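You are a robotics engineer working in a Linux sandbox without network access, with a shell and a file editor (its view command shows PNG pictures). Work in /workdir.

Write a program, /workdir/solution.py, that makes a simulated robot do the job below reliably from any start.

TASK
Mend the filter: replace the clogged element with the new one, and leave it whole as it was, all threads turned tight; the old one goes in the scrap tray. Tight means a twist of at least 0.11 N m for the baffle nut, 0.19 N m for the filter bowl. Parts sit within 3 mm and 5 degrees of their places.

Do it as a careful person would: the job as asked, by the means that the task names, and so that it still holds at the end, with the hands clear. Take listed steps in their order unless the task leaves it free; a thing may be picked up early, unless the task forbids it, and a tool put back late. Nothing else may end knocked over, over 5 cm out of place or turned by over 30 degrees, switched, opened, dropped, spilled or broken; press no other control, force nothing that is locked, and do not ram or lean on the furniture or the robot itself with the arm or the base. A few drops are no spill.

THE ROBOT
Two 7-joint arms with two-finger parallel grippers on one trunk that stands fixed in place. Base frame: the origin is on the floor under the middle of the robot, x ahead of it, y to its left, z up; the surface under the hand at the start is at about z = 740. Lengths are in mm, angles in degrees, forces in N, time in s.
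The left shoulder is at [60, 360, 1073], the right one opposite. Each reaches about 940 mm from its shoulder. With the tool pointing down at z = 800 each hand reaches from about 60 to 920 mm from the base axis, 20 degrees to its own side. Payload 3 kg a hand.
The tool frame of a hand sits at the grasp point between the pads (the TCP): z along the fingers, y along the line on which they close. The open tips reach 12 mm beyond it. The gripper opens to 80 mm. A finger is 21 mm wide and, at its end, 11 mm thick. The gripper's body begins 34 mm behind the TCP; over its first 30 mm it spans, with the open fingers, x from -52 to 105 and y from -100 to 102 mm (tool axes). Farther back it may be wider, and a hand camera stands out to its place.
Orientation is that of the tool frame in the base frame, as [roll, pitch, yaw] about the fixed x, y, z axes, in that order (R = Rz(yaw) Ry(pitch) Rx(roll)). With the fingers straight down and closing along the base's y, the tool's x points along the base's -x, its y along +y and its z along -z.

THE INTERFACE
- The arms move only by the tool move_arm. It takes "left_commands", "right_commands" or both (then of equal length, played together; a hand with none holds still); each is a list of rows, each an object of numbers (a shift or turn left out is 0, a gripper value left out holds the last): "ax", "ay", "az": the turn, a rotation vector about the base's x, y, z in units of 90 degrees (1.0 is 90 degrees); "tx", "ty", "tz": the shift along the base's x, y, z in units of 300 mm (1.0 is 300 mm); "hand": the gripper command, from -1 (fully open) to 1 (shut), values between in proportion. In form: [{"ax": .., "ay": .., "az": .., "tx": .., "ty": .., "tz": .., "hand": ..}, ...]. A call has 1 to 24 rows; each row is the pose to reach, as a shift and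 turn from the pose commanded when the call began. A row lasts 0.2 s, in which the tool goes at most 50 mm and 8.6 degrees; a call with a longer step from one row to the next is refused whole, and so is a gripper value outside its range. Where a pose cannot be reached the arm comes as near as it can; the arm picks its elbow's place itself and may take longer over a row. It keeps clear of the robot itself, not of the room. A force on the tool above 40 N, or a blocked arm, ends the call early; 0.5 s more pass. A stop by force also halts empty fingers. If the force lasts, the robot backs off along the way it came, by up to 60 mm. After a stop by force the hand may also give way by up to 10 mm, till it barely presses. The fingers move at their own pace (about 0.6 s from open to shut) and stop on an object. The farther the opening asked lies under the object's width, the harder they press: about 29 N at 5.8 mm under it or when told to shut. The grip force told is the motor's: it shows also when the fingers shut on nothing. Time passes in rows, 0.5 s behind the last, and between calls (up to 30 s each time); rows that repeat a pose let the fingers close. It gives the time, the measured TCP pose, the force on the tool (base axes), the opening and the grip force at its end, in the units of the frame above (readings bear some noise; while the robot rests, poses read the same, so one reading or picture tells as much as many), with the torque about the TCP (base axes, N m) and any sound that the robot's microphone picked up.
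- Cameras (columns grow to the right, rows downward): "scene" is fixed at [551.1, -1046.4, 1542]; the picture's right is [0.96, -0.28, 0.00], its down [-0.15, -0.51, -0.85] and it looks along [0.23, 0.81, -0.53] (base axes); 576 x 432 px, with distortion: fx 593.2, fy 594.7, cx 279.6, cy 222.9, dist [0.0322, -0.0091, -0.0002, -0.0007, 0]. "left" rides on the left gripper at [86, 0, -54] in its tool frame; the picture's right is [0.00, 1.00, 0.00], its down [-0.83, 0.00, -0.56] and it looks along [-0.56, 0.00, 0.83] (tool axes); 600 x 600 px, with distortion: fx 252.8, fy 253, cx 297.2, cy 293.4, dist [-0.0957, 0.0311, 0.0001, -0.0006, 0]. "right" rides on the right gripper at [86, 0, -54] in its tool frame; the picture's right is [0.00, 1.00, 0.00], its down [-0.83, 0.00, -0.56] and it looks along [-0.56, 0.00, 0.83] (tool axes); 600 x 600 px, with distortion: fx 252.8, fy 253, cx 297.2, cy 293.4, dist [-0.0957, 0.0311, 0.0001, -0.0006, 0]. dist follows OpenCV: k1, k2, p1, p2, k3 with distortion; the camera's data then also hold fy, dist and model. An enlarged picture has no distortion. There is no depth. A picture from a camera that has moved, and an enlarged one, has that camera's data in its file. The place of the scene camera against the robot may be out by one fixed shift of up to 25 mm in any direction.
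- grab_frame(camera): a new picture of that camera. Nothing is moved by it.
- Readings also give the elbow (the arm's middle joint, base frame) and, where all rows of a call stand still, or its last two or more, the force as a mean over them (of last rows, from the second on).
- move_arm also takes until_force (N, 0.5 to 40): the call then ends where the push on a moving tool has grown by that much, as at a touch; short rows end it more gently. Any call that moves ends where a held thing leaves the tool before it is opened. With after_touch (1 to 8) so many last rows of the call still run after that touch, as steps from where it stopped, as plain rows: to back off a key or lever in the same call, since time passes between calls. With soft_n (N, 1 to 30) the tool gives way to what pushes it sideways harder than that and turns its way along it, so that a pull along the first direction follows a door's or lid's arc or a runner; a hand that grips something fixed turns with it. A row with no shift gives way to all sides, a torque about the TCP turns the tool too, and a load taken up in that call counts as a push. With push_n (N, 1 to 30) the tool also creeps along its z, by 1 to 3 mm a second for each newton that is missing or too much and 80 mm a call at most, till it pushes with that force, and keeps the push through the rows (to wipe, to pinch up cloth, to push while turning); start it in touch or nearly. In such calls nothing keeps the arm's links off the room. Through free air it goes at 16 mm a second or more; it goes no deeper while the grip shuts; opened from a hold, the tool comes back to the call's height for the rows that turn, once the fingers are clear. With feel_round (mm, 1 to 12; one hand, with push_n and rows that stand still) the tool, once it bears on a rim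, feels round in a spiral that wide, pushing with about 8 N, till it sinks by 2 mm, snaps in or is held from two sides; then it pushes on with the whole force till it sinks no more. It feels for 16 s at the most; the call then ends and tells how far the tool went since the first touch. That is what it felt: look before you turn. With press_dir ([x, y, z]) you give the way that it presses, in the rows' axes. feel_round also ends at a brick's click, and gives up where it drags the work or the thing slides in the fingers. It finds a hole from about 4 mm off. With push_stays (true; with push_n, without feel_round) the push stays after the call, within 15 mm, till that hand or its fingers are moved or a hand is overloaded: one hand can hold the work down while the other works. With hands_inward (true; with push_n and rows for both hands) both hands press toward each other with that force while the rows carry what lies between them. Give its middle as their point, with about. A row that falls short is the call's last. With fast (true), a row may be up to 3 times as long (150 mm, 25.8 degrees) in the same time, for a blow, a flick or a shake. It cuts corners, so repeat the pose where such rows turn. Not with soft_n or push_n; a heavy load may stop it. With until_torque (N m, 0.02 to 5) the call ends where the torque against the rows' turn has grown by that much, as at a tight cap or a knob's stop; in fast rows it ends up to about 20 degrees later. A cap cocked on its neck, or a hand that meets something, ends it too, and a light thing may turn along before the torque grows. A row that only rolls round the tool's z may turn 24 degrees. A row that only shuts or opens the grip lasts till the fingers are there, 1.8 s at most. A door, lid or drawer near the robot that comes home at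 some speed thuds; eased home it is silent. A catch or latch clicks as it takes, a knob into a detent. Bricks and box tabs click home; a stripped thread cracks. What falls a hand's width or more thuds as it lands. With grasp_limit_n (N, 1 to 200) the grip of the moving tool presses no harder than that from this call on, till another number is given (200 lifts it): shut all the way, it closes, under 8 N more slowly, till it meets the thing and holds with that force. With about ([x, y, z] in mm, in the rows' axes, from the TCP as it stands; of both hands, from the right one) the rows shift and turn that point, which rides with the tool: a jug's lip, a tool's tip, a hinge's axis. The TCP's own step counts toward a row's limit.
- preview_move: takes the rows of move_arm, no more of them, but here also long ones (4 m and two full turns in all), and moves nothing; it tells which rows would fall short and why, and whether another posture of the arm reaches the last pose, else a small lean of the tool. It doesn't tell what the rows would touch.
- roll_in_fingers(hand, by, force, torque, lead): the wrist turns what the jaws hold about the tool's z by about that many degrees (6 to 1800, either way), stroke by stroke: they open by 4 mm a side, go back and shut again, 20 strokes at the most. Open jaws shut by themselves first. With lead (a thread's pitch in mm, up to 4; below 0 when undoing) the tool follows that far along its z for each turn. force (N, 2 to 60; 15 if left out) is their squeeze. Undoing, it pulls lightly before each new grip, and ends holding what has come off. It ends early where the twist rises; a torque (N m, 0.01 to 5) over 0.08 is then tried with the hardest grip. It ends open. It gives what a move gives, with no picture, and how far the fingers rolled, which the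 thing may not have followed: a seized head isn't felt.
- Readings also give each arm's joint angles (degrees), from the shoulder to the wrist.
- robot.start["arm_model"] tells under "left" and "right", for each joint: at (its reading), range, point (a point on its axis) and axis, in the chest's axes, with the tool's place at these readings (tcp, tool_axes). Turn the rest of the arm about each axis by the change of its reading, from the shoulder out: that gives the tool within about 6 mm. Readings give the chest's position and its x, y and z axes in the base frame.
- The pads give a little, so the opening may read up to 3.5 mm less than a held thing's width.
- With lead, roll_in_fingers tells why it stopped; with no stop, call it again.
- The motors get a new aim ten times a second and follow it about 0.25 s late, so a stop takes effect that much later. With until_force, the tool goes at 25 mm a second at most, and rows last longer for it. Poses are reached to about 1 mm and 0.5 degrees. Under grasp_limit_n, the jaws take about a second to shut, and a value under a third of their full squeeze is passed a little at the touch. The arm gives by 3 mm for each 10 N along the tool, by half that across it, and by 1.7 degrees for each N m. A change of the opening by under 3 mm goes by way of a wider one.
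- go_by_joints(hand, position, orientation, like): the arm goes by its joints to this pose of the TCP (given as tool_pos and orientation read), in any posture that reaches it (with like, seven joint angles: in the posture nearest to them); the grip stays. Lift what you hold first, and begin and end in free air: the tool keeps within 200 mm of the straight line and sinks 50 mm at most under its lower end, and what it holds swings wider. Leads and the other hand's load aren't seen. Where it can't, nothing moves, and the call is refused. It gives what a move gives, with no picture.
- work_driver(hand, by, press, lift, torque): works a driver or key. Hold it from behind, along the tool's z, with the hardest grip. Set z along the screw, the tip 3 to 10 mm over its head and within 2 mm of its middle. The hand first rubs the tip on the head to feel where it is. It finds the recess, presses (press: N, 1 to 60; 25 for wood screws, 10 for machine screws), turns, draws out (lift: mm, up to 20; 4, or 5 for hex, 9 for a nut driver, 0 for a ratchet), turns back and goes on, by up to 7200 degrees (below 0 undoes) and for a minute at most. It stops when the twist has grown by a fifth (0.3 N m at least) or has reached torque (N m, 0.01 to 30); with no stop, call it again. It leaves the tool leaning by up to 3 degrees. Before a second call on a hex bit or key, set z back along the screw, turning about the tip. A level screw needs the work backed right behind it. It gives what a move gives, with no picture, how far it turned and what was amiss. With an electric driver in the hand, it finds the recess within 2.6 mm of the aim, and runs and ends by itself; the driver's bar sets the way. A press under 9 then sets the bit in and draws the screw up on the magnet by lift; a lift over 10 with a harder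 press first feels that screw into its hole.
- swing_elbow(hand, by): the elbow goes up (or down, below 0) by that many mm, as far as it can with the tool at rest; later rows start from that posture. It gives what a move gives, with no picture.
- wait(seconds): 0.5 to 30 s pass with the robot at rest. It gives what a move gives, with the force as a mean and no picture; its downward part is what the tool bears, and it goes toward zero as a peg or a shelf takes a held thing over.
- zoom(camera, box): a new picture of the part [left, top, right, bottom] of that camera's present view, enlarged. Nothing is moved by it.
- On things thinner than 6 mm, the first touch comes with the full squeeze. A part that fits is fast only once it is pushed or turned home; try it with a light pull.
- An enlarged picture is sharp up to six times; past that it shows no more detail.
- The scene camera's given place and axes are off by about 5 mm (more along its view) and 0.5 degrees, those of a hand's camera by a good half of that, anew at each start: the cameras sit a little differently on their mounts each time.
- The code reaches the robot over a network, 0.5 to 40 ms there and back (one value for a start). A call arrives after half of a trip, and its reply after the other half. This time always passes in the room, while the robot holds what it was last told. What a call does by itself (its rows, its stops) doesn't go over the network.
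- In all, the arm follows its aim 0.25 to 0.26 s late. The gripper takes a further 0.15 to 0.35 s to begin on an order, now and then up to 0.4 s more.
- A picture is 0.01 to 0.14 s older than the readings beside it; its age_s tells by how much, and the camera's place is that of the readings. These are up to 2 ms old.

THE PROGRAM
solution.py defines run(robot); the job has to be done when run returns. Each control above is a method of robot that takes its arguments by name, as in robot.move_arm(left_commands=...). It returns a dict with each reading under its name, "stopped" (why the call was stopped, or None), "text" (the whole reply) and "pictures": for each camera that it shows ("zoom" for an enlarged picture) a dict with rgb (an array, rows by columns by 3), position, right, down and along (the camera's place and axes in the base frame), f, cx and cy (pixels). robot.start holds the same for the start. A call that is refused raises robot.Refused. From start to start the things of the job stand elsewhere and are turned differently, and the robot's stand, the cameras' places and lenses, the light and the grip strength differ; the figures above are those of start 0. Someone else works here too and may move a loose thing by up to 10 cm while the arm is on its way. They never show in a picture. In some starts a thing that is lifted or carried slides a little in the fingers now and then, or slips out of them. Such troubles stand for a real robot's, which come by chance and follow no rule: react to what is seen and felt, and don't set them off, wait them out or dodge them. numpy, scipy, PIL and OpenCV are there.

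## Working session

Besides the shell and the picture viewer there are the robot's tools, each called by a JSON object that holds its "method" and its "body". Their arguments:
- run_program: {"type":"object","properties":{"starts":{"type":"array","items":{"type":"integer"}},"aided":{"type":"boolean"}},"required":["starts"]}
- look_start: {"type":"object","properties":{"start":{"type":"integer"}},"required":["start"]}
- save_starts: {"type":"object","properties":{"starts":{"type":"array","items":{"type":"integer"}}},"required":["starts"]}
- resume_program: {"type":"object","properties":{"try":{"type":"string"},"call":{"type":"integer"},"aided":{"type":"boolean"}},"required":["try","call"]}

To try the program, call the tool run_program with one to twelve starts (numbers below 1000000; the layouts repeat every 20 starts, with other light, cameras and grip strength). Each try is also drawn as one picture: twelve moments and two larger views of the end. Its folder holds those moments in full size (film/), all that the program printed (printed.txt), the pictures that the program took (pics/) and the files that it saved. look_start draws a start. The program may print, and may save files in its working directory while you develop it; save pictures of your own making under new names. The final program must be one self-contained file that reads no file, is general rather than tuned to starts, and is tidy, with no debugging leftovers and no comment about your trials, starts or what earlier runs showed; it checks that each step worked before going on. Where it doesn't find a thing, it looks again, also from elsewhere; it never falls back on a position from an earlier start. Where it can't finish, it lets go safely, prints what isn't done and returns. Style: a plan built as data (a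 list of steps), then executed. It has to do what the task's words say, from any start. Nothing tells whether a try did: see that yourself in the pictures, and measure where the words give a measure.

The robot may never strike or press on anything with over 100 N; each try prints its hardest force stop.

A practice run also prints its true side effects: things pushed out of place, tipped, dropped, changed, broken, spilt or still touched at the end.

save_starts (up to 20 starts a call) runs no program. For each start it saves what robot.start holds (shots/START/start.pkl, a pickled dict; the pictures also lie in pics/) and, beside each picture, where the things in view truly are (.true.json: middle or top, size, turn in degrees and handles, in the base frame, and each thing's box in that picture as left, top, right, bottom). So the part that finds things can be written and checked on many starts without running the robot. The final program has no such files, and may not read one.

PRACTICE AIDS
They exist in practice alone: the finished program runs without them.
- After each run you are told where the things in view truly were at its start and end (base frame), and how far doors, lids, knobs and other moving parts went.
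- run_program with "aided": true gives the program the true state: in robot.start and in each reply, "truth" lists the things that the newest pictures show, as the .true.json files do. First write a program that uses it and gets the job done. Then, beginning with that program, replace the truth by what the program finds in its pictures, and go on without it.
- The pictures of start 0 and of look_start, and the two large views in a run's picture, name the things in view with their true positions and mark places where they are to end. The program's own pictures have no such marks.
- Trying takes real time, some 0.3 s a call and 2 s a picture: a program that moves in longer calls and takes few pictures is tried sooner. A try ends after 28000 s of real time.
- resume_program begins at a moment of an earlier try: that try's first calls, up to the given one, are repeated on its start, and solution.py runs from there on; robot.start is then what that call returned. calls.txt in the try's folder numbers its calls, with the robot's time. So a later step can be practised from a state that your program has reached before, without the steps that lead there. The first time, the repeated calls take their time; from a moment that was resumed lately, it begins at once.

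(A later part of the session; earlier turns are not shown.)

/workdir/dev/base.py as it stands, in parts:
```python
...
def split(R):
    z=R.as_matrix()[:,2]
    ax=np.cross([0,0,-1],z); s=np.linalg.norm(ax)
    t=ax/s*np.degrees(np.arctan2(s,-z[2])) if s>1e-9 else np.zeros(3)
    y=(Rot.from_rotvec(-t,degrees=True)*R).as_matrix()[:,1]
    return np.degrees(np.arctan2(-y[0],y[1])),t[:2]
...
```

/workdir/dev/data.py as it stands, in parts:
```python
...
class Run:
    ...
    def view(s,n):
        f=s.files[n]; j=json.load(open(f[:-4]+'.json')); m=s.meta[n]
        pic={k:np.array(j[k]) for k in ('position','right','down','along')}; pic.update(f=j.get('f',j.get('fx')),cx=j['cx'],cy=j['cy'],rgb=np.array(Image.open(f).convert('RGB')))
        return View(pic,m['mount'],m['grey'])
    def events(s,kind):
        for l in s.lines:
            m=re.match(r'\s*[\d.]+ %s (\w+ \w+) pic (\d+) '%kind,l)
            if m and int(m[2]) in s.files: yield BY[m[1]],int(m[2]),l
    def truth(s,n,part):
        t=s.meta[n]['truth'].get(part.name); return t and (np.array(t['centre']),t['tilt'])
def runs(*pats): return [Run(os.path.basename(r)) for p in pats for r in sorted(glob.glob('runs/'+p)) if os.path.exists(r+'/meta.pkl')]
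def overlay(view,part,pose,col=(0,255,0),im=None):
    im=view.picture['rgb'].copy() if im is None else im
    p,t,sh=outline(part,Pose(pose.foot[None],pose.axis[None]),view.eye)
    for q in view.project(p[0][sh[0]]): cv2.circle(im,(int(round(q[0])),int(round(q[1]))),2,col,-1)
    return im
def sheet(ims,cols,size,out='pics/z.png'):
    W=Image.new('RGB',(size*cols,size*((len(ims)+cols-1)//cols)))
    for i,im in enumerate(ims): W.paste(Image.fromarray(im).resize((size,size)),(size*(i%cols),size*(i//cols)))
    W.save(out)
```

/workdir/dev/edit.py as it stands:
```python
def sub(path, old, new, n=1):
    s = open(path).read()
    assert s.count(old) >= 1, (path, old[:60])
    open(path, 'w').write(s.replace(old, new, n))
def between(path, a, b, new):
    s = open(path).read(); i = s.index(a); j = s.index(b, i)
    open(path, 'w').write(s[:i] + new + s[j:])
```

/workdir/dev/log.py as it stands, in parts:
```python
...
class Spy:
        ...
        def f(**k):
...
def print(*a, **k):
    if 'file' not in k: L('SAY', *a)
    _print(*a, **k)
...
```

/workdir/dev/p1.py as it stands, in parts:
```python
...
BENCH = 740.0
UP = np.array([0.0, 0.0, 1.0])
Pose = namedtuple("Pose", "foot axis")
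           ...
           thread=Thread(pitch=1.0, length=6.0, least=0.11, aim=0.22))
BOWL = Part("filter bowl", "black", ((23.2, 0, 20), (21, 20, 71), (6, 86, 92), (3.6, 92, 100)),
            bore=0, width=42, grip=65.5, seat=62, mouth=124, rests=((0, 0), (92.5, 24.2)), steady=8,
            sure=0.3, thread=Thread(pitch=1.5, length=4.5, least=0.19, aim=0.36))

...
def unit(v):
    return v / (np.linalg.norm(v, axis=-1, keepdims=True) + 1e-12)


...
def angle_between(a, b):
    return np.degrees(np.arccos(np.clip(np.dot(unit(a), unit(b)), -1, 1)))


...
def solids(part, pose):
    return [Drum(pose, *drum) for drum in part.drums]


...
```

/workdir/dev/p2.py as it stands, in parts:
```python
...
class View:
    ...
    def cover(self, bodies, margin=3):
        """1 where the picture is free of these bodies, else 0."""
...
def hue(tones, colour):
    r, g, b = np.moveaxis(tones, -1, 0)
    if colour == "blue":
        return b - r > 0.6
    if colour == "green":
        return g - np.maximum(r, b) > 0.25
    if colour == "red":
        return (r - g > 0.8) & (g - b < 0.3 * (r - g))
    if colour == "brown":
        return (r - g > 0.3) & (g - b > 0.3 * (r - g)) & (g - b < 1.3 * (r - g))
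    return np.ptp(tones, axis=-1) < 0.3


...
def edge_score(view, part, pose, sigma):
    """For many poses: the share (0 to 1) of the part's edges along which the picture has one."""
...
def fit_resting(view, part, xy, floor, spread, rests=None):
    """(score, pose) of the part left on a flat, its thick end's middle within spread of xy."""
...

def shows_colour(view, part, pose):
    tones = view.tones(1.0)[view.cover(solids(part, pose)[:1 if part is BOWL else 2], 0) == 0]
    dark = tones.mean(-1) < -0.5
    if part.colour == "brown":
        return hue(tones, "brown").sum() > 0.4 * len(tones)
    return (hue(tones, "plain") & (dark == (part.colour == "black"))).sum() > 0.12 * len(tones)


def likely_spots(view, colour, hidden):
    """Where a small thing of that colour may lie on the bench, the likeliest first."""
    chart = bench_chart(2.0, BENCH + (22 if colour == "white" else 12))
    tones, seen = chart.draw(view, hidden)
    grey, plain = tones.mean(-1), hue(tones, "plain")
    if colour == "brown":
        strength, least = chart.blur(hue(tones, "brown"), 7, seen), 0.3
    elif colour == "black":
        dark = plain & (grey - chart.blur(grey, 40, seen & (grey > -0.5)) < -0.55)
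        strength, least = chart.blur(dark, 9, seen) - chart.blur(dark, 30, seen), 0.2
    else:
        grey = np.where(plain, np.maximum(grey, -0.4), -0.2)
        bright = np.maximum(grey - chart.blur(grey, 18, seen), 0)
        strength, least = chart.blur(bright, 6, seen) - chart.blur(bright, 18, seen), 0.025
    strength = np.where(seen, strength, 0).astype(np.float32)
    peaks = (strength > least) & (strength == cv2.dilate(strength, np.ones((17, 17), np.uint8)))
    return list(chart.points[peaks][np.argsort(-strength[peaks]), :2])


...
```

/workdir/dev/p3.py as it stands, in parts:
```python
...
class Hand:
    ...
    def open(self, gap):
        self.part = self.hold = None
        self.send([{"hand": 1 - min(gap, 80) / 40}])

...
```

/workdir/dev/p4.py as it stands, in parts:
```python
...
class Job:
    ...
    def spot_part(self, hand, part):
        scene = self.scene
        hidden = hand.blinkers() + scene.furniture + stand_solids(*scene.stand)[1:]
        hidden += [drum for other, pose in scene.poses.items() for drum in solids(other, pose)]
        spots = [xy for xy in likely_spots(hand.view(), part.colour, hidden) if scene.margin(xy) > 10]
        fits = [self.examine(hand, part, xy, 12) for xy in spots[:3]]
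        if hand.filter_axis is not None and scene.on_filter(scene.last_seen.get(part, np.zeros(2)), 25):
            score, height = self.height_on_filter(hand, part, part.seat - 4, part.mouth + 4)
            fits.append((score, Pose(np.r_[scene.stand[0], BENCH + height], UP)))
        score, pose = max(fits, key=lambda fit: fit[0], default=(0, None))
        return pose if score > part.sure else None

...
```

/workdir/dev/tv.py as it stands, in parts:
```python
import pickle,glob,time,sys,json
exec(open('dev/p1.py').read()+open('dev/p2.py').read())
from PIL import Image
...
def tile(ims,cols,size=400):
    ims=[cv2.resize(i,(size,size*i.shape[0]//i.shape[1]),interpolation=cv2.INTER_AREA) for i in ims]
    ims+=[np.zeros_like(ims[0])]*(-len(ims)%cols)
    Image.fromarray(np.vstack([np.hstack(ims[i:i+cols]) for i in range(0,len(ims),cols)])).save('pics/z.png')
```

```bash
cd /workdir && cat > /tmp/a.py <<'EOF'
exec(open('dev/data.py').read())
ims=[]
for run,n in (('015_start1',26),('015_start1',524),('015_start44',350),('015_start44',560)):
    r=Run(run); v=r.view(n); t=r.truth(n,BOWL)
    ax=r.meta[n]['axis']
    pose=Pose(np.r_[ax,t[0][2]-50],UP)
    print(v.picture['rgb'].shape, v.f, v.eye-pose.foot)
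    ims.append(overlay(v,BOWL,pose))
sheet(ims,2,700)
EOF
python3 /tmp/a.py
```

```text
(600, 600, 3) 1015.1 [-51.9 -69.  183.5]
(600, 600, 3) 1015.1 [-51.8 -69.5 178.7]
(600, 600, 3) 1015.1 [-33.6  76.9 174.6]
(600, 600, 3) 614.9 [-34.2 -77.6 180.9]
```

View /workdir/pics/z.png

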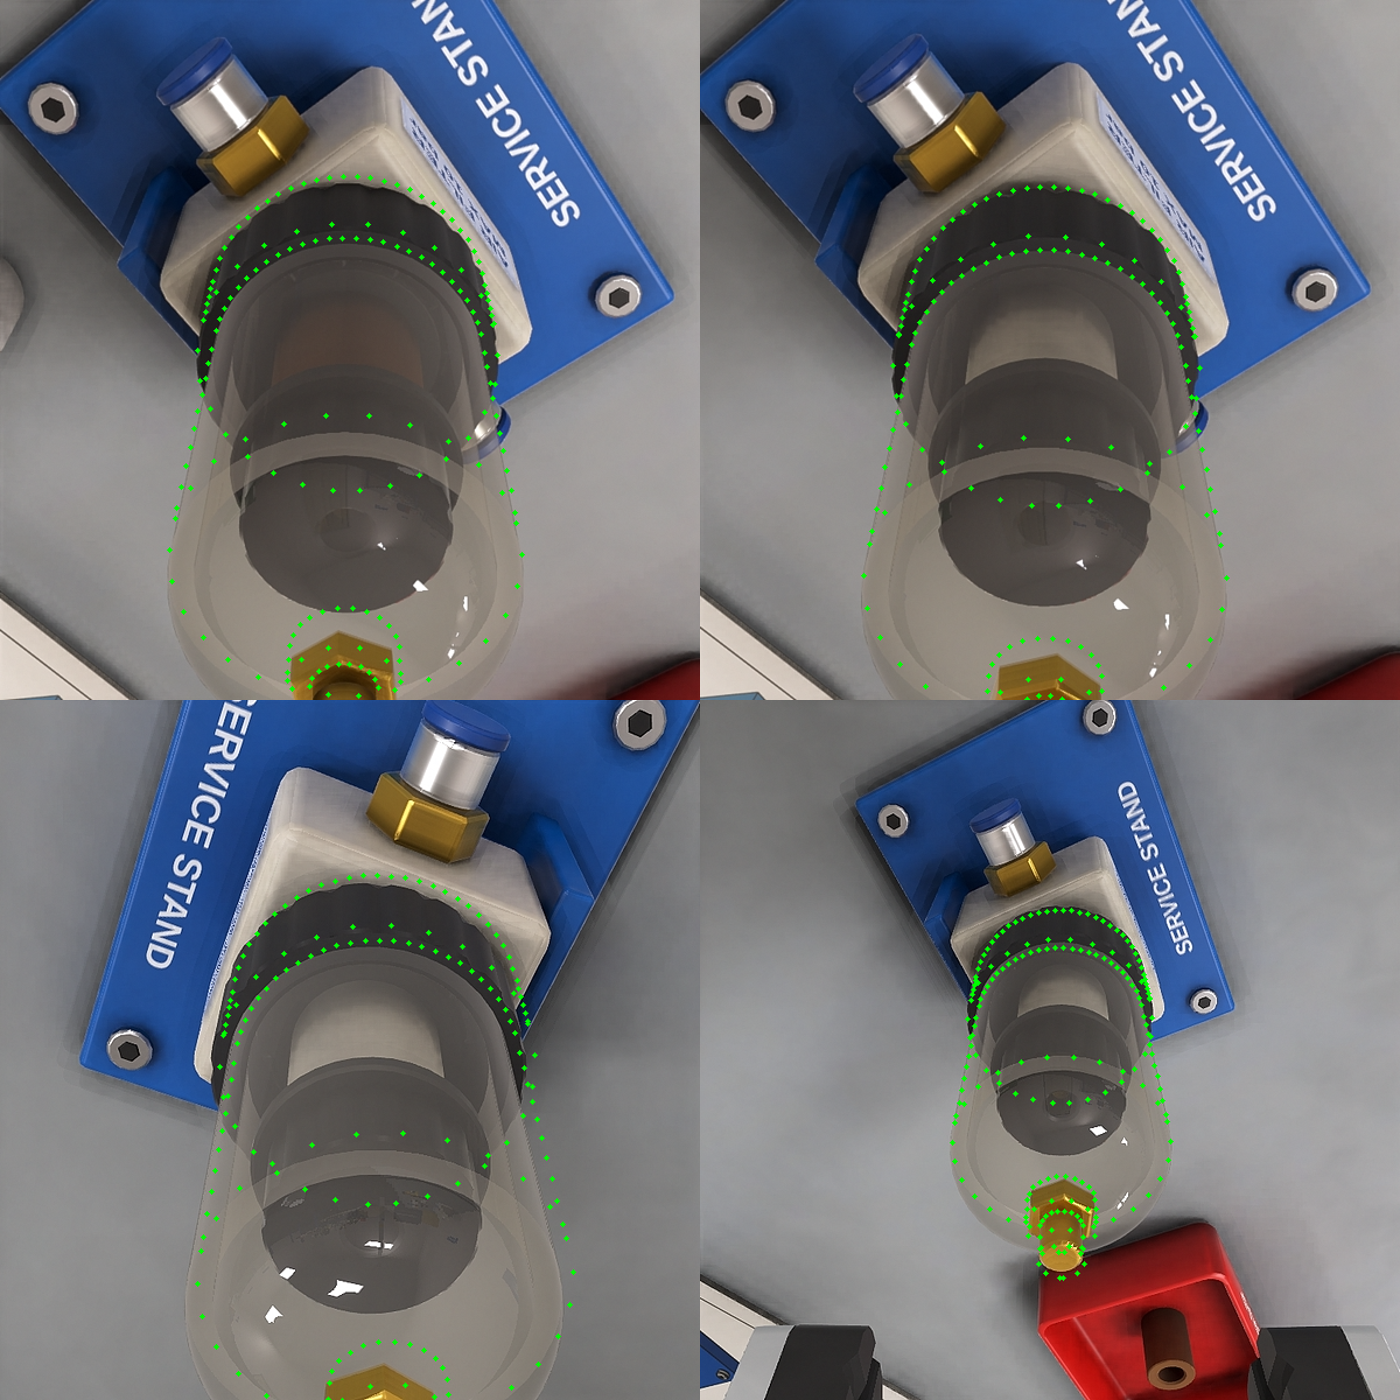

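```bash
cd /workdir && cat > /tmp/a.py <<'EOF'
exec(open('dev/data.py').read())
from dataclasses import replace
R=runs('015_*','016_*')
D=[]
for r in R:
    k=0
    for part,n,l in r.events('height_on_filter'):
        if part is BOWL and r.meta[n]['part'] is None:
            t=r.truth(n,BOWL); v=r.view(n)
            if t[1]>2: continue
            wide=v.f<800
            if not wide and k>1: continue
            k+=not wide
            D.append([v,Pose(np.r_[r.meta[n]['axis'],t[0][2]-50-(0.4 if t[0][2]>855 else 0)],UP),wide])
    k=0
    for part,n,l in r.events('examine'):
        if part is BOWL:
            t=r.truth(n,BOWL); v=r.view(n)
            if t and t[1]<2 and t[0][2]<795 and float(l.split()[6])>0.45 and k<3:
                k+=1
                D.append([v,Pose(t[0]-[0,0,50],UP),True])
print(len(D),sum(d[2] for d in D))
g=np.array(list(product(np.arange(-1.5,1.6,.3),repeat=2)))
def refit(part):
    out=[]
    for v,p,w in D:
        feet=p.foot+np.c_[g,0*g[:,0]]
        s=edge_score(v,part,Pose(feet,np.tile(UP,(len(g),1))),1.5); out.append((feet[s.argmax()],s.max()))
    return out
def score(part,F): return np.mean([edge_score(v,part,Pose(f[None],UP[None]),1.5)[0] for (v,p,w),(f,_) in zip(D,F)])
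dr=[list(d) for d in BOWL.drums]
mk=lambda dr: replace(BOWL,drums=tuple(map(tuple,dr)))
for it in range(3):
    F=refit(mk(dr)); print(dr,np.mean([s for _,s in F]))
    for i,j in ((0,0),(0,2),(1,0),(1,1),(1,2),(2,0),(2,1),(2,2),(3,0),(3,1),(3,2)):
        vals=dr[i][j]+(np.arange(-1.2,1.3,.2) if j==0 else np.arange(-4,4.1,.5)); sc=[]
        for x in vals:
            d=[list(a) for a in dr]; d[i][j]=x; sc.append(score(mk(d),F))
        dr[i][j]=round(float(vals[np.argmax(sc)]),1)
print(dr)
pickle.dump(dr,open('/tmp/dr.pkl','wb'))
F=refit(mk(dr))
idx=[i for i,d in enumerate(D) if d[2]]
sheet([overlay(D[i][0],mk(dr),Pose(F[i][0],UP)) for i in idx[::max(1,len(idx)//4)][:4]],2,700)
EOF
time python3 /tmp/a.py
```

```text
59 36
[[23.2, 0, 20], [21, 20, 71], [6, 86, 92], [3.6, 92, 100]] 0.5912104131275707
[[23.2, 0, 20.0], [21.0, 20.0, 73.0], [4.8, 87.5, 88.0], [3.6, 91.5, 100.0]] 0.6535470463993504
[[23.2, 0, 20.0], [21.0, 20.0, 73.0], [5.0, 88.0, 88.0], [3.6, 91.5, 100.0]] 0.6559756752851282
[[23.2, 0, 20.0], [21.0, 20.0, 73.0], [5.2, 88.0, 88.0], [3.6, 91.5, 100.0]]
real	1m11.924s
user	1m11.404s
sys	0m0.568s
```

View /workdir/pics/z.png

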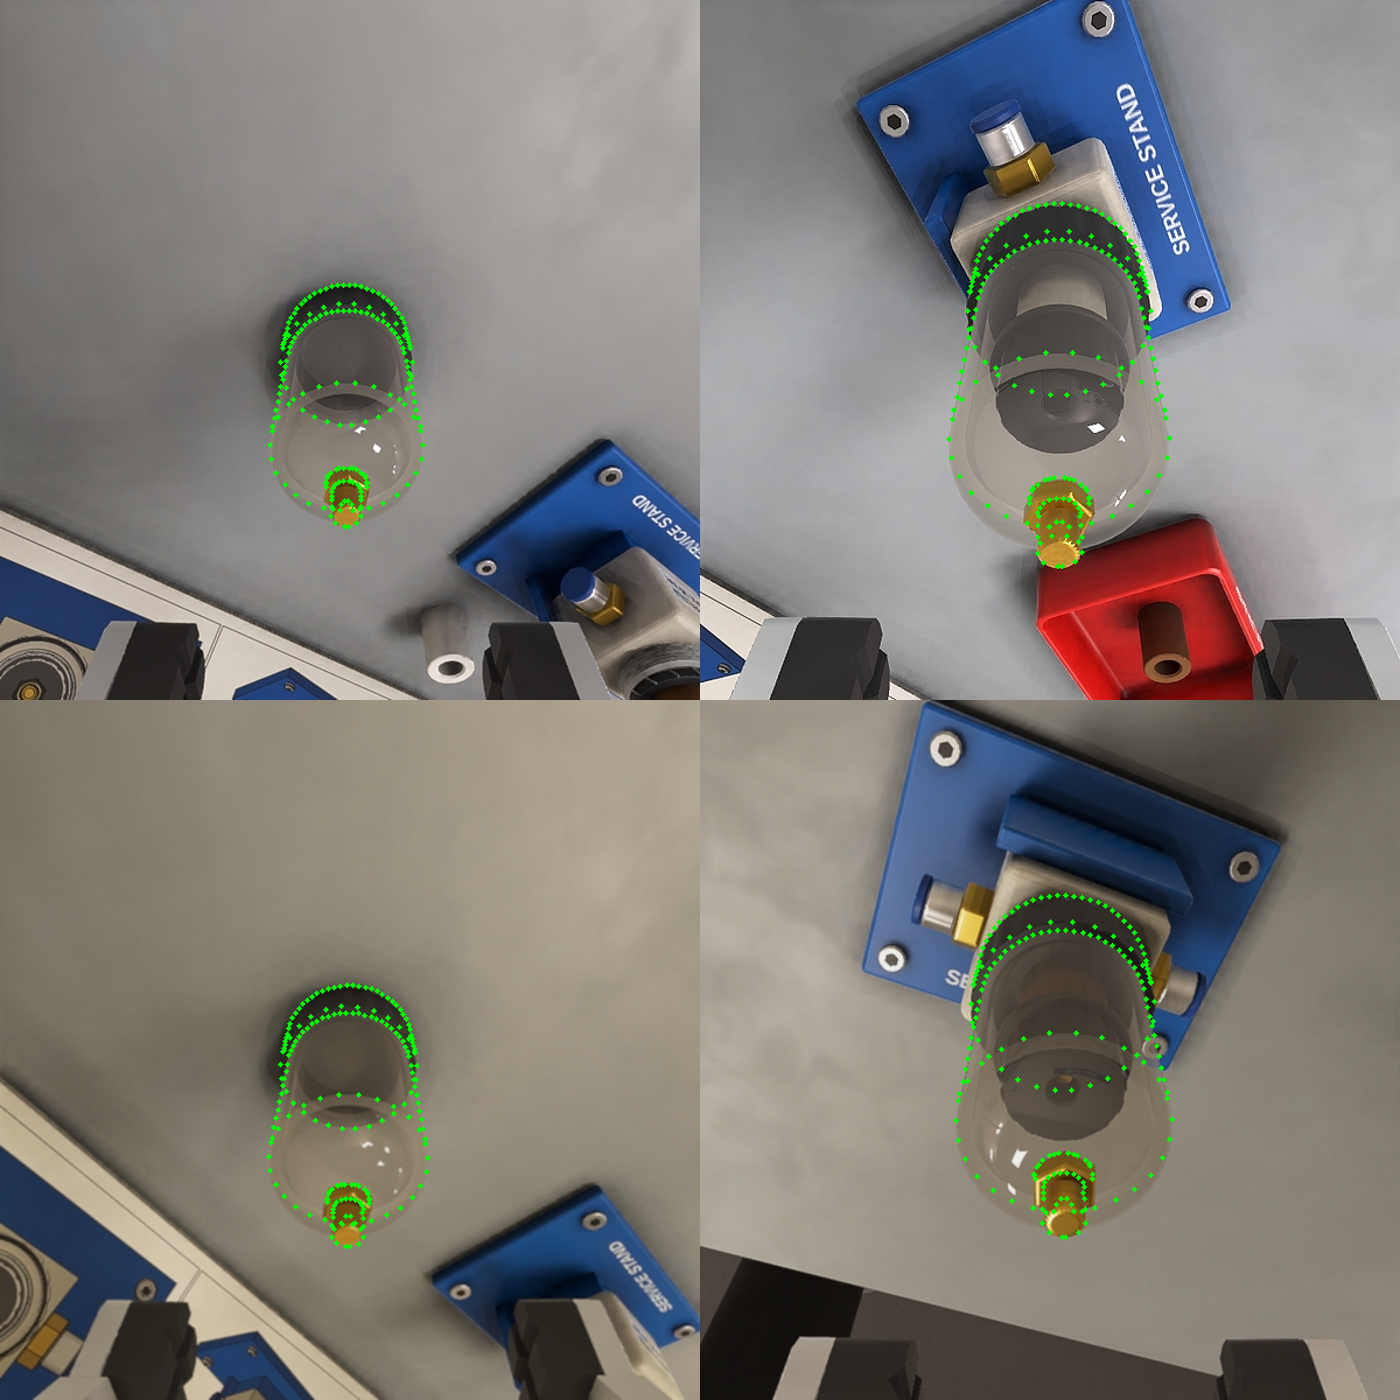

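```bash
cd /workdir && cat > /tmp/a.py <<'EOF'
exec(open('dev/data.py').read())
from dataclasses import replace
R=runs('015_*','016_*')
P=replace(BOWL,drums=((23.2,0,20),(21,20,73),(5.3,88,92),(3.6,92,100)))
def hof(v,part,ax,low,high,rad):
    middle=np.r_[ax,BENCH+(low+high)/2+part.middle]
    tow=unit((v.eye-middle)*[1,1,0]); aside=np.cross(UP,tow)
    tries=np.array(list(product(np.arange(low,high,0.4),np.arange(-1.6,1.7,0.4),rad)))
    feet=np.r_[ax,BENCH]+tries@[UP,aside,tow]
    s=np.concatenate([edge_score(v,part,Pose(f,np.tile(UP,(len(f),1))),2.0) for f in np.array_split(feet,4)])
    s=s-0.01*tries[:,2]**2
    b=s.argmax(); return s[b],tries[b]-[part.seat,0,0]
for r in R:
    k=0
    for part,n,l in r.events('height_on_filter'):
        if part is BOWL:
            t=r.truth(n,BOWL); v=r.view(n); k+=1
            if k>4 and v.f>800: continue
            a=hof(v,P,r.meta[n]['axis'],58,76,[0]); b=hof(v,P,r.meta[n]['axis'],58,76,[-1.2,-.8,-.4,0,.4,.8,1.2])
            print(r.run,n,'wide' if v.f<800 else '    ',t[0][2]-852,'%.2f'%a[0],a[1],'%.2f'%b[0],b[1])
EOF
time python3 /tmp/a.py
```

```text
015_start1 26      0.0 0.58 [ 2. -0.  0.] 0.60 [-0.  -0.  -0.8]
015_start1 524      5.0 0.54 [4.8 0.4 0. ] 0.54 [ 4.   0.4 -0.4]
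015_start1 562      0.0 0.58 [2.  0.4 0. ] 0.60 [-0.   0.4 -0.8]
015_start42 23      0.0 0.56 [-0.8 -0.4  0. ] 0.57 [-0.4 -0.4  0.4]
015_start42 570      5.0 0.50 [ 3.2 -0.4  0. ] 0.51 [ 4.8 -0.4  0.8]
015_start42 628      0.0 0.57 [-0.8 -0.4  0. ] 0.57 [-0.  -0.4  0.4]
015_start43 25      0.0 0.61 [ 0.4 -0.   0. ] 0.62 [-0.  -0.  -0.4]
015_start43 50 wide 5.0 0.71 [ 4.8 -0.8  0. ] 0.71 [ 4.8 -0.8  0. ]
015_start43 57      5.0 0.58 [3.2 0.8 0. ] 0.58 [4.  0.8 0.4]
015_start44 24      0.0 0.61 [-0. -0.  0.] 0.61 [-0. -0.  0.]
015_start44 350      5.0 0.48 [6.4 1.2 0. ] 0.51 [ 5.2  1.2 -0.8]
015_start44 354      5.0 0.48 [6.4 1.2 0. ] 0.50 [ 4.8  1.2 -0.8]
015_start44 367      5.0 0.50 [6.4 1.2 0. ] 0.51 [ 5.2  1.2 -0.8]
015_start44 560 wide 5.0 0.69 [ 2.8 -0.   0. ] 0.71 [ 4.  -0.   0.8]
015_start44 688 wide 5.0 0.70 [2.8 0.8 0. ] 0.71 [4.  0.8 0.8]
015_start44 793 wide 5.0 0.69 [ 2.8 -0.4  0. ] 0.71 [ 3.6 -0.4  0.8]
015_start46 25      0.0 0.67 [-0.  -0.4  0. ] 0.67 [-0.  -0.4  0. ]
015_start49 24      0.0 0.54 [-1.2 -0.   0. ] 0.54 [-0.4  0.4  0.4]
015_start53 25      0.0 0.62 [-0.8 -0.4  0. ] 0.62 [-0.8 -0.4  0. ]
015_start53 346      5.0 0.53 [ 5.6 -0.8  0. ] 0.54 [ 4.8 -0.8 -0.4]
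015_start53 353      5.0 0.52 [ 5.2 -0.8  0. ] 0.54 [ 4.8 -0.8 -0.4]
015_start53 367      5.0 0.53 [ 5.2 -0.8  0. ] 0.54 [ 4.8 -0.8 -0.4]
015_start55 25      0.0 0.61 [-0. -0.  0.] 0.61 [-0. -0.  0.]
015_start57 23      0.0 0.63 [-0.  -0.4  0. ] 0.63 [-0.4 -0.4 -0.4]
015_start58 22      0.0 0.59 [-0.4 -0.   0. ] 0.59 [-0.4 -0.   0. ]
015_start58 299      5.0 0.49 [6.  0.4 0. ] 0.50 [ 4.8  0.4 -0.8]
015_start58 306      5.0 0.49 [ 5.6 -0.   0. ] 0.50 [ 5.2  0.4 -0.4]
015_start58 321      5.0 0.50 [6.  0.4 0. ] 0.51 [ 5.2  0.4 -0.4]
015_start58 451 wide 5.0 0.71 [3.6 0.8 0. ] 0.72 [4.4 0.8 0.8]
015_start58 582 wide 5.0 0.71 [2.8 0.4 0. ] 0.71 [3.6 0.4 0.8]
015_start58 715 wide 5.0 0.69 [2.8 1.2 0. ] 0.71 [4.  1.2 0.8]
015_start65 23      0.0 0.63 [-0.8 -0.   0. ] 0.63 [-0.4 -0.   0.4]
015_start65 53 wide 5.0 0.72 [4.  0.8 0. ] 0.72 [4.8 0.8 0.4]
015_start65 59      5.0 0.58 [ 3.6 -0.4  0. ] 0.58 [ 3.6 -0.4  0. ]
015_start65 84      5.0 0.58 [ 4.  -0.4  0. ] 0.58 [ 4.  -0.4  0. ]
015_start65 381 wide -90.0 0.49 [13.2 -1.2  0. ] 0.49 [13.2 -1.2  0. ]
015_start7 25      0.0 0.61 [-0.8 -0.   0. ] 0.61 [-0.8 -0.   0. ]
016_start0 23      0.0 0.54 [-0.4 -0.4  0. ] 0.54 [-0.4 -0.4  0. ]
016_start1 27      0.0 0.63 [-1.2 -0.   0. ] 0.63 [-1.2 -0.   0. ]
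016_start53 22      0.0 0.62 [-0.4 -0.4  0. ] 0.62 [-0.4 -0.4  0. ]
016_start7 23      0.0 0.61 [-0.8 -0.   0. ] 0.61 [-0.  -0.   0.4]
real	0m24.310s
user	0m23.683s
sys	0m1.539s
```

```bash
cd /workdir && cp -r dev dev_old_2 && cat > /tmp/e.py <<'EOF'
exec(open('dev/edit.py').read())
sub('dev/p1.py','((23.2, 0, 20), (21, 20, 71), (6, 86, 92), (3.6, 92, 100))','((23.2, 0, 20), (21, 20, 73), (5.3, 88, 92), (3.6, 92, 100))')
sub('dev/p1.py','least=0.19, aim=0.36','least=0.19, aim=0.3')
sub('dev/p2.py','''    return np.ptp(tones, axis=-1) < 0.3
''','''    if colour == "brass":
        return (g - b > 0.25) & (g - b > r - g) & (r > g)
    return np.ptp(tones, axis=-1) < 0.3
''')
between('dev/p2.py','def shows_colour(','def likely_spots(','''def fit_on_axis(view, part, xy, low, high):
    """(score, pose) of the part upright within a mm or so of xy, its foot between two heights."""
    foot = np.array([*xy, (low + high) / 2])
    for step, span, sigma in ((1.0, (high - low) / 2, 3.0), (0.4, 2.0, 2.0)):
        play = np.arange(-1.2, 1.3, 0.4) if step < 1 else (-1, 0, 1)
        shifts = np.array(list(product(play, play, np.arange(-span, span + 0.1, step))))
        feet = [*xy, foot[2]] + shifts
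        scores = edge_score(view, part, Pose(feet, np.tile(UP, (len(feet), 1))), sigma)
        scores -= 0.005 * np.square(shifts[:, :2]).sum(1)
        foot = feet[scores.argmax()]
    return scores.max(), Pose(foot, UP)


def shows_colour(view, part, pose):
    def tones_on(drums):
        return view.tones(1.0)[view.cover(drums, 0) == 0]

    drums = solids(part, pose)
    if part is BOWL:
        drain, drums = tones_on(drums[2:]), drums[:1]
        if hue(drain, "brass").sum() <= 0.1 * len(drain):
            return False
    tones = tones_on(drums)
    dark = tones.mean(-1) < -0.5
    if part.colour == "brown":
        return hue(tones, "brown").sum() > 0.4 * len(tones)
    return (hue(tones, "plain") & (dark == (part.colour == "black"))).sum() > 0.12 * len(tones)


''')
EOF
python3 /tmp/e.py; cat > /tmp/a.py <<'EOF'
exec(open('dev/data.py').read())
R=runs('015_*','016_*')
import collections
E=collections.defaultdict(list)
for r in R:
    k=collections.Counter()
    for part,n,l in r.events('height_on_filter'):
        t=r.truth(n,part); k[part]+=1
        if k[part]>4 or not t: continue
        v=r.view(n); 
        s,p=fit_on_axis(v,part,r.meta[n]['axis'],BENCH+part.seat-4,BENCH+part.mouth+4)
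        e=p.foot[2]+part.height/2-t[0][2]
        E[part.name].append((round(float(s),2),round(float(e),1),bool(shows_colour(v,part,p)), round(float(l.split()[8])+part.seat+BENCH+part.height/2-t[0][2],1)))
for k,x in E.items(): print(k,' '.join('%.2f/%.1f%s(%.1f)'%(a,b,'' if c else '!',d) for a,b,c,d in x))
for r in R:
    for part,n,l in r.events('examine'):
        if part is BOWL:
            t=r.truth(n,part); v=r.view(n)
            xy=np.array([float(x) for x in re.findall(r'at \[(.*?)\]',l)[0].split()])[:2]
            if t and t[1]<2 and np.linalg.norm(xy-t[0][:2])<3 and n%3: continue
            if ' tip 92' in l and t: xy=xy  # lying
            s,p=fit_resting(v,part,xy,BENCH,12)
            print(r.run,n,l.split()[6],'-> %.2f'%s,shows_colour(v,part,p),'tip %.0f'%angle_between(p.axis,UP),p.foot+50*p.axis-t[0] if t else None,t and t[1])
EOF
time python3 /tmp/a.py
```

```text
filter bowl 0.60/0.6(3.0) 0.55/-1.2(0.2) 0.60/-0.6(3.0) 0.57/-0.2(-2.4) 0.51/-0.8(-2.8) 0.57/0.2(-2.0) 0.62/-0.8(2.2) 0.71/0.2(0.6) 0.58/-1.0(-2.6) 0.61/0.0(-1.0) 0.50/0.0(3.2) 0.50/0.0(2.8) 0.51/-0.4(3.0) 0.67/-0.8(0.4) 0.55/-0.6(-2.2) 0.62/0.2(-1.0) 0.55/-0.6(2.6) 0.54/-1.0(2.8) 0.54/-1.4(2.8) 0.61/0.0(-1.0) 0.64/-0.8(-0.4) 0.59/-0.2(-1.2) 0.50/-0.2(2.8) 0.51/-0.2(2.0) 0.51/0.0(2.6) 0.63/-1.0(-0.8) 0.72/-0.4(-1.0) 0.58/-1.4(-1.6) 0.58/-1.2(-1.0) 0.61/0.2(-1.2) 0.54/-0.2(-0.8) 0.63/-1.0(-2.0) 0.61/0.0(-0.8) 0.61/-0.2(-1.6)
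baffle nut 0.77/0.6(2.2) 0.78/-0.2(0.8) 0.80/0.6(1.2) 0.77/0.8(0.8) 0.72/1.0(1.0) 0.77/0.4(0.6) 0.79/0.0(1.4) 0.79/0.2(0.4) 0.79/-1.0(0.4) 0.81/0.0(-0.2) 0.75/1.0(1.6) 0.76/0.8(1.2) 0.76/1.2(1.8) 0.76/0.2(1.0) 0.40/102.0!(104.0) 0.79/-0.6(0.2) 0.71/2.0(2.2) 0.80/-1.2(0.0) 0.80/-0.2(0.0) 0.78/0.6(1.4) 0.77/0.6(2.0) 0.80/1.0(1.6) 0.79/-0.6(0.2) 0.79/-0.6(0.0) 0.82/-1.2(0.0) 0.74/1.2(1.2) 0.75/0.0(0.4) 0.77/1.0(1.4) 0.78/0.8(1.2) 0.77/0.0(0.2) 0.78/1.0(1.4) 0.78/0.4(1.0) 0.78/0.8(1.0) 0.81/-0.4(0.6) 0.81/0.2(0.4) 0.81/-0.6(0.4) 0.81/-0.6(0.4) 0.79/-0.8(0.0) 0.78/-1.0(0.0) 0.79/-0.2(0.8) 0.81/0.0(0.4)
new element 0.72/0.4(0.8) 0.73/0.0(-0.4) 0.70/-0.8(-0.8) 0.70/-0.6(0.2) 0.75/-0.6(-0.8) 0.80/0.0(1.0) 0.72/-0.4(0.2) 0.75/0.6(1.6) 0.71/-0.4(-0.8) 0.74/-0.4(0.0) 0.71/1.0(1.6) 0.70/-0.8(-1.4) 0.79/0.4(1.6) 0.75/0.0(0.2) 0.70/0.8(0.8) 0.74/-1.0(-1.0) 0.72/-1.4(-0.6) 0.73/-0.6(-0.4)
015_start1 504 0.62 -> 0.69 True tip 0 [ 0.2 -0.3  0. ] 0
015_start42 549 0.50 -> 0.61 True tip 0 [-0.5 -0.3  0. ] 0
015_start43 48 0.38 -> 0.40 False tip 92 [ 13.6 210.1 -95. ] 0
015_start43 49 0.00 -> 0.40 False tip 92 [ 49.1 179.7 -95. ] 0
015_start44 411 0.54 -> 0.69 True tip 0 [-0.3 -1.6  0. ] 0
015_start44 558 0.22 -> 0.22 False tip 92 [139.6 646.4 -95. ] 0
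015_start44 559 0.00 -> 0.50 False tip 92 [ 21.9 247.8 -95. ] 0
015_start44 686 0.27 -> 0.24 True tip 0 [ 12.2 609.  -67. ] 0
015_start44 687 0.00 -> 0.49 False tip 92 [ 48.8 207.4 -95. ] 0
015_start44 792 0.22 -> 0.25 False tip 0 [ 24.8 652.2 -67. ] 0
015_start46 54 0.59 -> 0.68 True tip 0 [-0.2  0.8  0. ] 0
015_start53 54 0.58 -> 0.64 True tip 0 [0.1 1.  0. ] 0
015_start55 48 0.54 -> 0.24 False tip 92 [ 6.7 15.   0. ] 93
015_start55 51 0.56 -> 0.34 False tip 92 [16.7 26.6  0. ] 93
015_start55 53 0.55 -> 0.42 False tip 92 [24.2 53.6  0. ] 93
015_start55 68 0.47 -> 0.49 False tip 92 [114.5  83.6   0. ] 93
015_start55 78 0.59 -> 0.37 False tip 92 [53.2 23.3  0. ] 93
015_start55 83 0.54 -> 0.32 False tip 92 [55.6 20.1  0. ] 93
015_start55 85 0.53 -> 0.35 False tip 0 [ 2.4  6.7 28. ] 93
015_start57 46 0.55 -> 0.33 False tip 92 [70.5 -1.3  0. ] 93
015_start57 49 0.62 -> 0.33 False tip 92 [ 14.  -29.6   0. ] 93
015_start57 51 0.54 -> 0.33 False tip 92 [ 46.5 -29.    0. ] 93
015_start57 66 0.56 -> 0.37 False tip 92 [25.9 35.1  1. ] 93
015_start57 69 0.58 -> 0.34 False tip 92 [39.9 31.2  1. ] 93
015_start57 71 0.56 -> 0.35 False tip 92 [36.9 30.7  1. ] 93
015_start57 83 0.00 -> 0.29 False tip 92 [ 458.8 -497.8  -28. ] 0
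015_start57 84 0.26 -> 0.27 False tip 92 [ 418.6 -490.   -28. ] 0
015_start58 57 0.61 -> 0.68 True tip 0 [0.2 0.3 0. ] 0
015_start58 276 0.57 -> 0.66 True tip 0 [0.2 0.4 0. ] 0
015_start58 345 0.60 -> 0.67 True tip 0 [0.6 0.8 0. ] 0
015_start58 348 0.58 -> 0.68 True tip 0 [0.6 0.9 0. ] 0
015_start58 450 0.00 -> 0.45 False tip 92 [ 42.4 195.5 -95. ] 0
015_start58 581 0.00 -> 0.46 False tip 92 [ 42.5 194.7 -95. ] 0
015_start58 714 0.00 -> 0.46 False tip 92 [ 42.3 195.1 -95. ] 0
015_start65 51 0.00 -> 0.42 False tip 92 [ 14.7 205.  -95. ] 0
015_start65 52 0.00 -> 0.44 False tip 92 [ -7.1 -17.9 -95. ] 0
015_start65 369 0.57 -> 0.65 True tip 0 [-1.3  0.4  0. ] 0
015_start65 379 0.57 -> 0.31 False tip 92 [14.2  3.   0. ] 93
015_start65 380 0.52 -> 0.52 False tip 92 [235.1 289.1   0. ] 93
015_start7 54 0.59 -> 0.68 True tip 0 [-1.2 -0.   0. ] 0
016_start0 144 0.57 -> 0.63 True tip 0 [-0.6 -1.4  0. ] 0
016_start53 162 0.56 -> 0.63 True tip 0 [0.2 1.7 0. ] 0
real	1m40.032s
user	1m32.653s
sys	0m3.470s
```

```bash
cd /workdir && for s in 55 57; do echo == $s; grep -v "^ *[0-9.]*   \. " runs/015_start$s/log.txt | cut -c1-190 | head -48; done
```

```text
== 55
   0.0 STEP look over the bench
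   3.1 examine new element pic 9 0.68 at [ 843.9 -242.4  756. ] tip 0 err [-3.1 -0.4  0. ] truetilt 0 cpu 0.6
   3.1 examine new element pic 10 0.00 at [795.1 244.  751.5] tip 90 err [-51.9 486.   -4.5] truetilt 0 cpu 0.7
   3.1 examine new element pic 11 0.00 at [853.4 230.8 751.5] tip 90 err [  6.4 472.8  -4.5] truetilt 0 cpu 0.5
   3.1 survey (array([769. , -49.5]), np.float64(-1.5)) (array([803.8, 171.4]), np.float64(0.6759065245010095)) [(array([1110.7,   72.3,  858.7]), array([ 30. , 225. , 148.5]), np.float64(10
   3.1 STEP measure where the filter stands
  20.0 measure_stand right [ 0.2  1.7  0.6 -0.1 -0.1 -0. ] [765.  -50.7] cpu 1.7
  20.0 STEP unscrew the filter bowl
  28.6 height_on_filter filter bowl pic 25 0.55 rise -1.00 (array([765., -50., 852.]), 0) cpu 0.2
  68.2 unscrew [765.1 -50. ] cpu 0.3
  68.2 STEP set the filter bowl aside
  75.6 SAY set the filter bowl aside: the filter bowl slipped out of the fingers
  76.9 examine filter bowl pic 48 0.54 at [ 692.1 -244.7  762. ] tip 92 err [ 0.1 -0.7  0. ] truetilt 93 cpu 1.6
  76.9 choose_grip right [ 685.  -258.4  764.8   62.7    0. ] slant 92 skew 0 -> shift [655.  60.] cpu 0.5
  81.6 examine filter bowl pic 51 0.56 at [ 691.9 -245.5  762. ] tip 92 err [-0.1 -1.5  0. ] truetilt 93 cpu 1.8
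  84.5 examine filter bowl pic 53 0.55 at [ 692.  -245.5  762. ] tip 92 err [-0.  -1.5  0. ] truetilt 93 cpu 1.3
  99.1 check_goal shift [655.  60.] cpu 0.0
 107.6 examine filter bowl pic 68 0.47 at [733.9 114.  762. ] tip 92 err [64.9 47.   0. ] truetilt 93 cpu 1.1
 107.6 choose_grip left [ 733.9  114.   765.5 -141.2    0. ] slant 92 skew -15 -> shift [655.  60.] cpu 1.0
 125.3 measure_stand left [-1.8 -4.  -3.1  0.1 -0.1 -0. ] [765.1 -51.4] cpu 1.9
 132.2 examine filter bowl pic 78 0.59 at [669.  66. 762.] tip 92 err [-0. -1.  0.] truetilt 93 cpu 1.3
 132.2 choose_grip right [652.3  59.9 764.  200.3  40. ] slant -52 skew 0 -> bench [ 715. -225.] cpu 0.3
 145.6 examine filter bowl pic 83 0.54 at [669.8  66.2 762. ] tip 92 err [ 0.8 -0.8  0. ] truetilt 93 cpu 1.5
 148.2 examine filter bowl pic 85 0.53 at [670.   66.2 762. ] tip 92 err [ 1.  -0.8  0. ] truetilt 93 cpu 1.7
 165.9 check_goal bench [ 715. -225.] cpu 0.0
 177.4 examine filter bowl pic 101 0.57 at [ 710.5 -233.7  790. ] tip 0 err [ 0.5 -0.7  0. ] truetilt 0 cpu 1.6
 177.4 STEP unscrew the baffle nut
 185.8 height_on_filter baffle nut pic 109 0.79 rise 0.20 (array([765., -50., 856.]), 0) cpu 0.2
 257.6 unscrew [765. -50.] cpu 0.4
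 257.6 STEP set the baffle nut aside
 263.5 check_goal bench [ 760. -360.] cpu 0.0
 273.1 examine baffle nut pic 153 0.64 at [ 760.4 -359.4  748. ] tip 0 err [-0.6 -0.4  0. ] truetilt 0 cpu 1.9
 273.1 STEP put the clogged element in the scrap tray
 280.6 choose_grip left [768.6 -49.3 840.  -30.   -8. ] slant -8 skew 0 -> tray [806.  168.1] cpu 4.2
 300.6 check_goal tray [805.5 168.1] cpu 0.1
 310.9 examine clogged element pic 178 0.70 at [803.  165.1 760. ] tip 0 err [-0.  -1.9  0. ] truetilt 0 cpu 0.9
 310.9 STEP put the new element on the stem
 310.9 choose_grip right [ 843.6 -242.7  764.    50.    -8. ] slant -8 skew 0 -> filter [765.  -50.7] cpu 0.1
 319.2 examine new element pic 182 0.68 at [ 847.  -242.2  756. ] tip 0 err [ 0.  -0.2  0. ] truetilt 0 cpu 0.9
 322.4 examine new element pic 184 0.57 at [ 847.1 -242.4  756. ] tip 0 err [ 0.1 -0.4  0. ] truetilt 0 cpu 1.0
 342.1 is_down True foot -1.2 true (array([765., -51., 832.]), 0) cpu 0.0
 349.2 height_on_filter new element pic 203 0.70 rise -1.40 (array([765., -51., 832.]), 0) cpu 0.1
 349.2 STEP put the baffle nut on
 349.2 choose_grip right [ 760.4 -359.4  756.5   60.     0. ] slant -0 skew 0 -> filter [765.  -50.7] cpu 0.1
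 353.0 examine baffle nut pic 206 0.63 at [ 760.5 -359.7  748. ] tip 0 err [-0.5 -0.7  0. ] truetilt 0 cpu 1.8
 356.4 examine baffle nut pic 208 0.60 at [ 760.3 -360.4  748. ] tip 0 err [-0.7 -1.4  0. ] truetilt 0 cpu 2.3
 376.7 is_down True foot 0.8 true (array([765., -50., 862.]), 0) cpu 0.0
 384.7 height_on_filter baffle nut pic 230 0.79 rise 6.00 (array([765., -50., 862.]), 0) cpu 0.1
== 57
   0.0 STEP look over the bench
   2.7 examine new element pic 9 0.68 at [757.7 -35.8 756. ] tip 0 err [-0.3 -2.8  0. ] truetilt 0 cpu 0.7
   2.7 examine new element pic 10 0.27 at [1073.4  663.8  751.5] tip 90 err [315.4 696.8  -4.5] truetilt 0 cpu 0.5
   2.7 examine new element pic 11 0.30 at [1061.6 -448.9  751.5] tip 90 err [ 303.6 -415.9   -4.5] truetilt 0 cpu 0.6
   2.7 survey (array([765.,  46.]), np.float64(-1.5)) (array([806.1, 265.5]), np.float64(-1.2811140799673685e-05)) [(array([1064.5,   92. ,  858.7]), array([ 30. , 225. , 148.5]), np.float64
   2.7 STEP measure where the filter stands
  22.1 measure_stand left [ 2.1 -0.  -1.5 -0.   0.1  0.1] [766.   49.5] cpu 1.4
  22.1 STEP unscrew the filter bowl
  28.3 height_on_filter filter bowl pic 23 0.57 rise -0.40 (array([765.,  50., 852.]), 0) cpu 0.2
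  68.0 unscrew [765.  50.] cpu 0.3
  68.0 STEP set the filter bowl aside
  75.7 SAY set the filter bowl aside: the filter bowl slipped out of the fingers
  77.0 examine filter bowl pic 46 0.55 at [649.1 244.5 762. ] tip 92 err [ 1.1 -0.5  0. ] truetilt 93 cpu 1.3
  77.0 choose_grip left [642.4 258.5 764.8 -64.3   0. ] slant 92 skew 0 -> shift [670. -75.] cpu 0.6
  81.8 examine filter bowl pic 49 0.62 at [649.3 243.9 762. ] tip 92 err [ 1.3 -1.1  0. ] truetilt 93 cpu 1.7
  84.7 examine filter bowl pic 51 0.54 at [648.5 245.4 762. ] tip 92 err [0.5 0.4 0. ] truetilt 93 cpu 1.4
  99.6 check_goal shift [670. -75.] cpu 0.0
 108.4 examine filter bowl pic 66 0.56 at [685.3 -78.5 762. ] tip 92 err [0.3 0.5 1. ] truetilt 93 cpu 1.7
 108.4 choose_grip left [ 667.8  -75.4  764.  -190.1   40. ] slant -53 skew 0 -> bench [670. 195.] cpu 0.4
 117.4 examine filter bowl pic 69 0.58 at [686.1 -78.9 762. ] tip 92 err [1.1 0.1 1. ] truetilt 93 cpu 1.3
 119.9 examine filter bowl pic 71 0.56 at [686.3 -79.2 762. ] tip 92 err [ 1.3 -0.2  1. ] truetilt 93 cpu 1.7
 136.2 SAY set the filter bowl aside: the filter bowl slipped out of the fingers
 138.2 examine filter bowl pic 82 0.60 at [664.2  40.5 790. ] tip 0 err [ 1.2 -0.5  0. ] truetilt 0 cpu 1.7
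 138.2 examine filter bowl pic 83 0.00 at [1129.5 -481.1  762. ] tip 92 err [ 466.5 -522.1  -28. ] truetilt 0 cpu 1.6
 138.2 examine filter bowl pic 84 0.26 at [1067.1 -448.7  762. ] tip 92 err [ 404.1 -489.7  -28. ] truetilt 0 cpu 1.2
 138.2 STEP unscrew the baffle nut
 149.7 height_on_filter baffle nut pic 92 0.75 rise 1.20 (array([765.,  50., 856.]), 0) cpu 0.2
 232.8 unscrew [765.3  49.8] cpu 0.4
 232.8 STEP set the baffle nut aside
 237.3 check_goal bench [670. 195.] cpu 0.0
 246.8 examine baffle nut pic 142 0.59 at [669.6 195.9 748. ] tip 180 err [-1.4  1.9  0. ] truetilt 0 cpu 2.0
 246.8 choose_grip left [668.6 197.  758.  -50.  -24. ] slant 156 skew 0 -> stopover [670. -75.] cpu 6.3
 257.6 examine baffle nut pic 145 0.59 at [672.  194.5 748. ] tip 0 err [1.  0.5 0. ] truetilt 0 cpu 2.0
 257.6 STEP put the clogged element in the scrap tray
 257.6 choose_grip left [765.  46. 840. -70.   0.] slant -0 skew 0 -> tray [806.3 266. ] cpu 3.0
 278.5 check_goal tray [806.  269.5] cpu 0.1
 288.5 examine clogged element pic 165 0.72 at [805.5 265.6 760. ] tip 0 err [ 0.5 -0.4  0. ] truetilt 0 cpu 1.0
 288.5 STEP put the new element on the stem
 288.5 choose_grip right [757.7 -36.3 764.   90.   -8. ] slant -8 skew 0 -> filter [766.   49.5] cpu 2.3
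 306.6 measure_stand right [-0.3 -1.7  3.   0.   0.1  0.1] [765.6  49.8] cpu 1.6
 311.1 examine new element pic 175 0.65 at [758.3 -32.  756. ] tip 0 err [0.3 1.  0. ] truetilt 0 cpu 1.0
 313.6 examine new element pic 177 0.56 at [758.2 -31.1 756. ] tip 0 err [0.2 1.9 0. ] truetilt 0 cpu 0.8
 324.4 SAY put the new element on the stem: the new element slipped out of the fingers
 328.2 examine new element pic 189 0.70 at [755.3 -50.8 751.5] tip 90 err [ 0.3  0.2 -0.5] truetilt 90 cpu 0.8
 328.2 examine new element pic 190 0.23 at [580.3 274.9 751.5] tip 90 err [-174.7  325.9   -0.5] truetilt 90 cpu 0.9
 328.2 examine new element pic 191 0.18 at [580.3   0.9 751.5] tip 90 err [-174.7   51.9   -0.5] truetilt 90 cpu 0.8
 328.2 choose_grip right [754.3 -55.7 756.4  79.2  -8. ] slant 82 skew 0 -> shift [670. -75.] cpu 1.7
 334.8 examine new element pic 194 0.65 at [755.3 -50.6 751.5] tip 90 err [ 0.3  0.4 -0.5] truetilt 90 cpu 1.0
```

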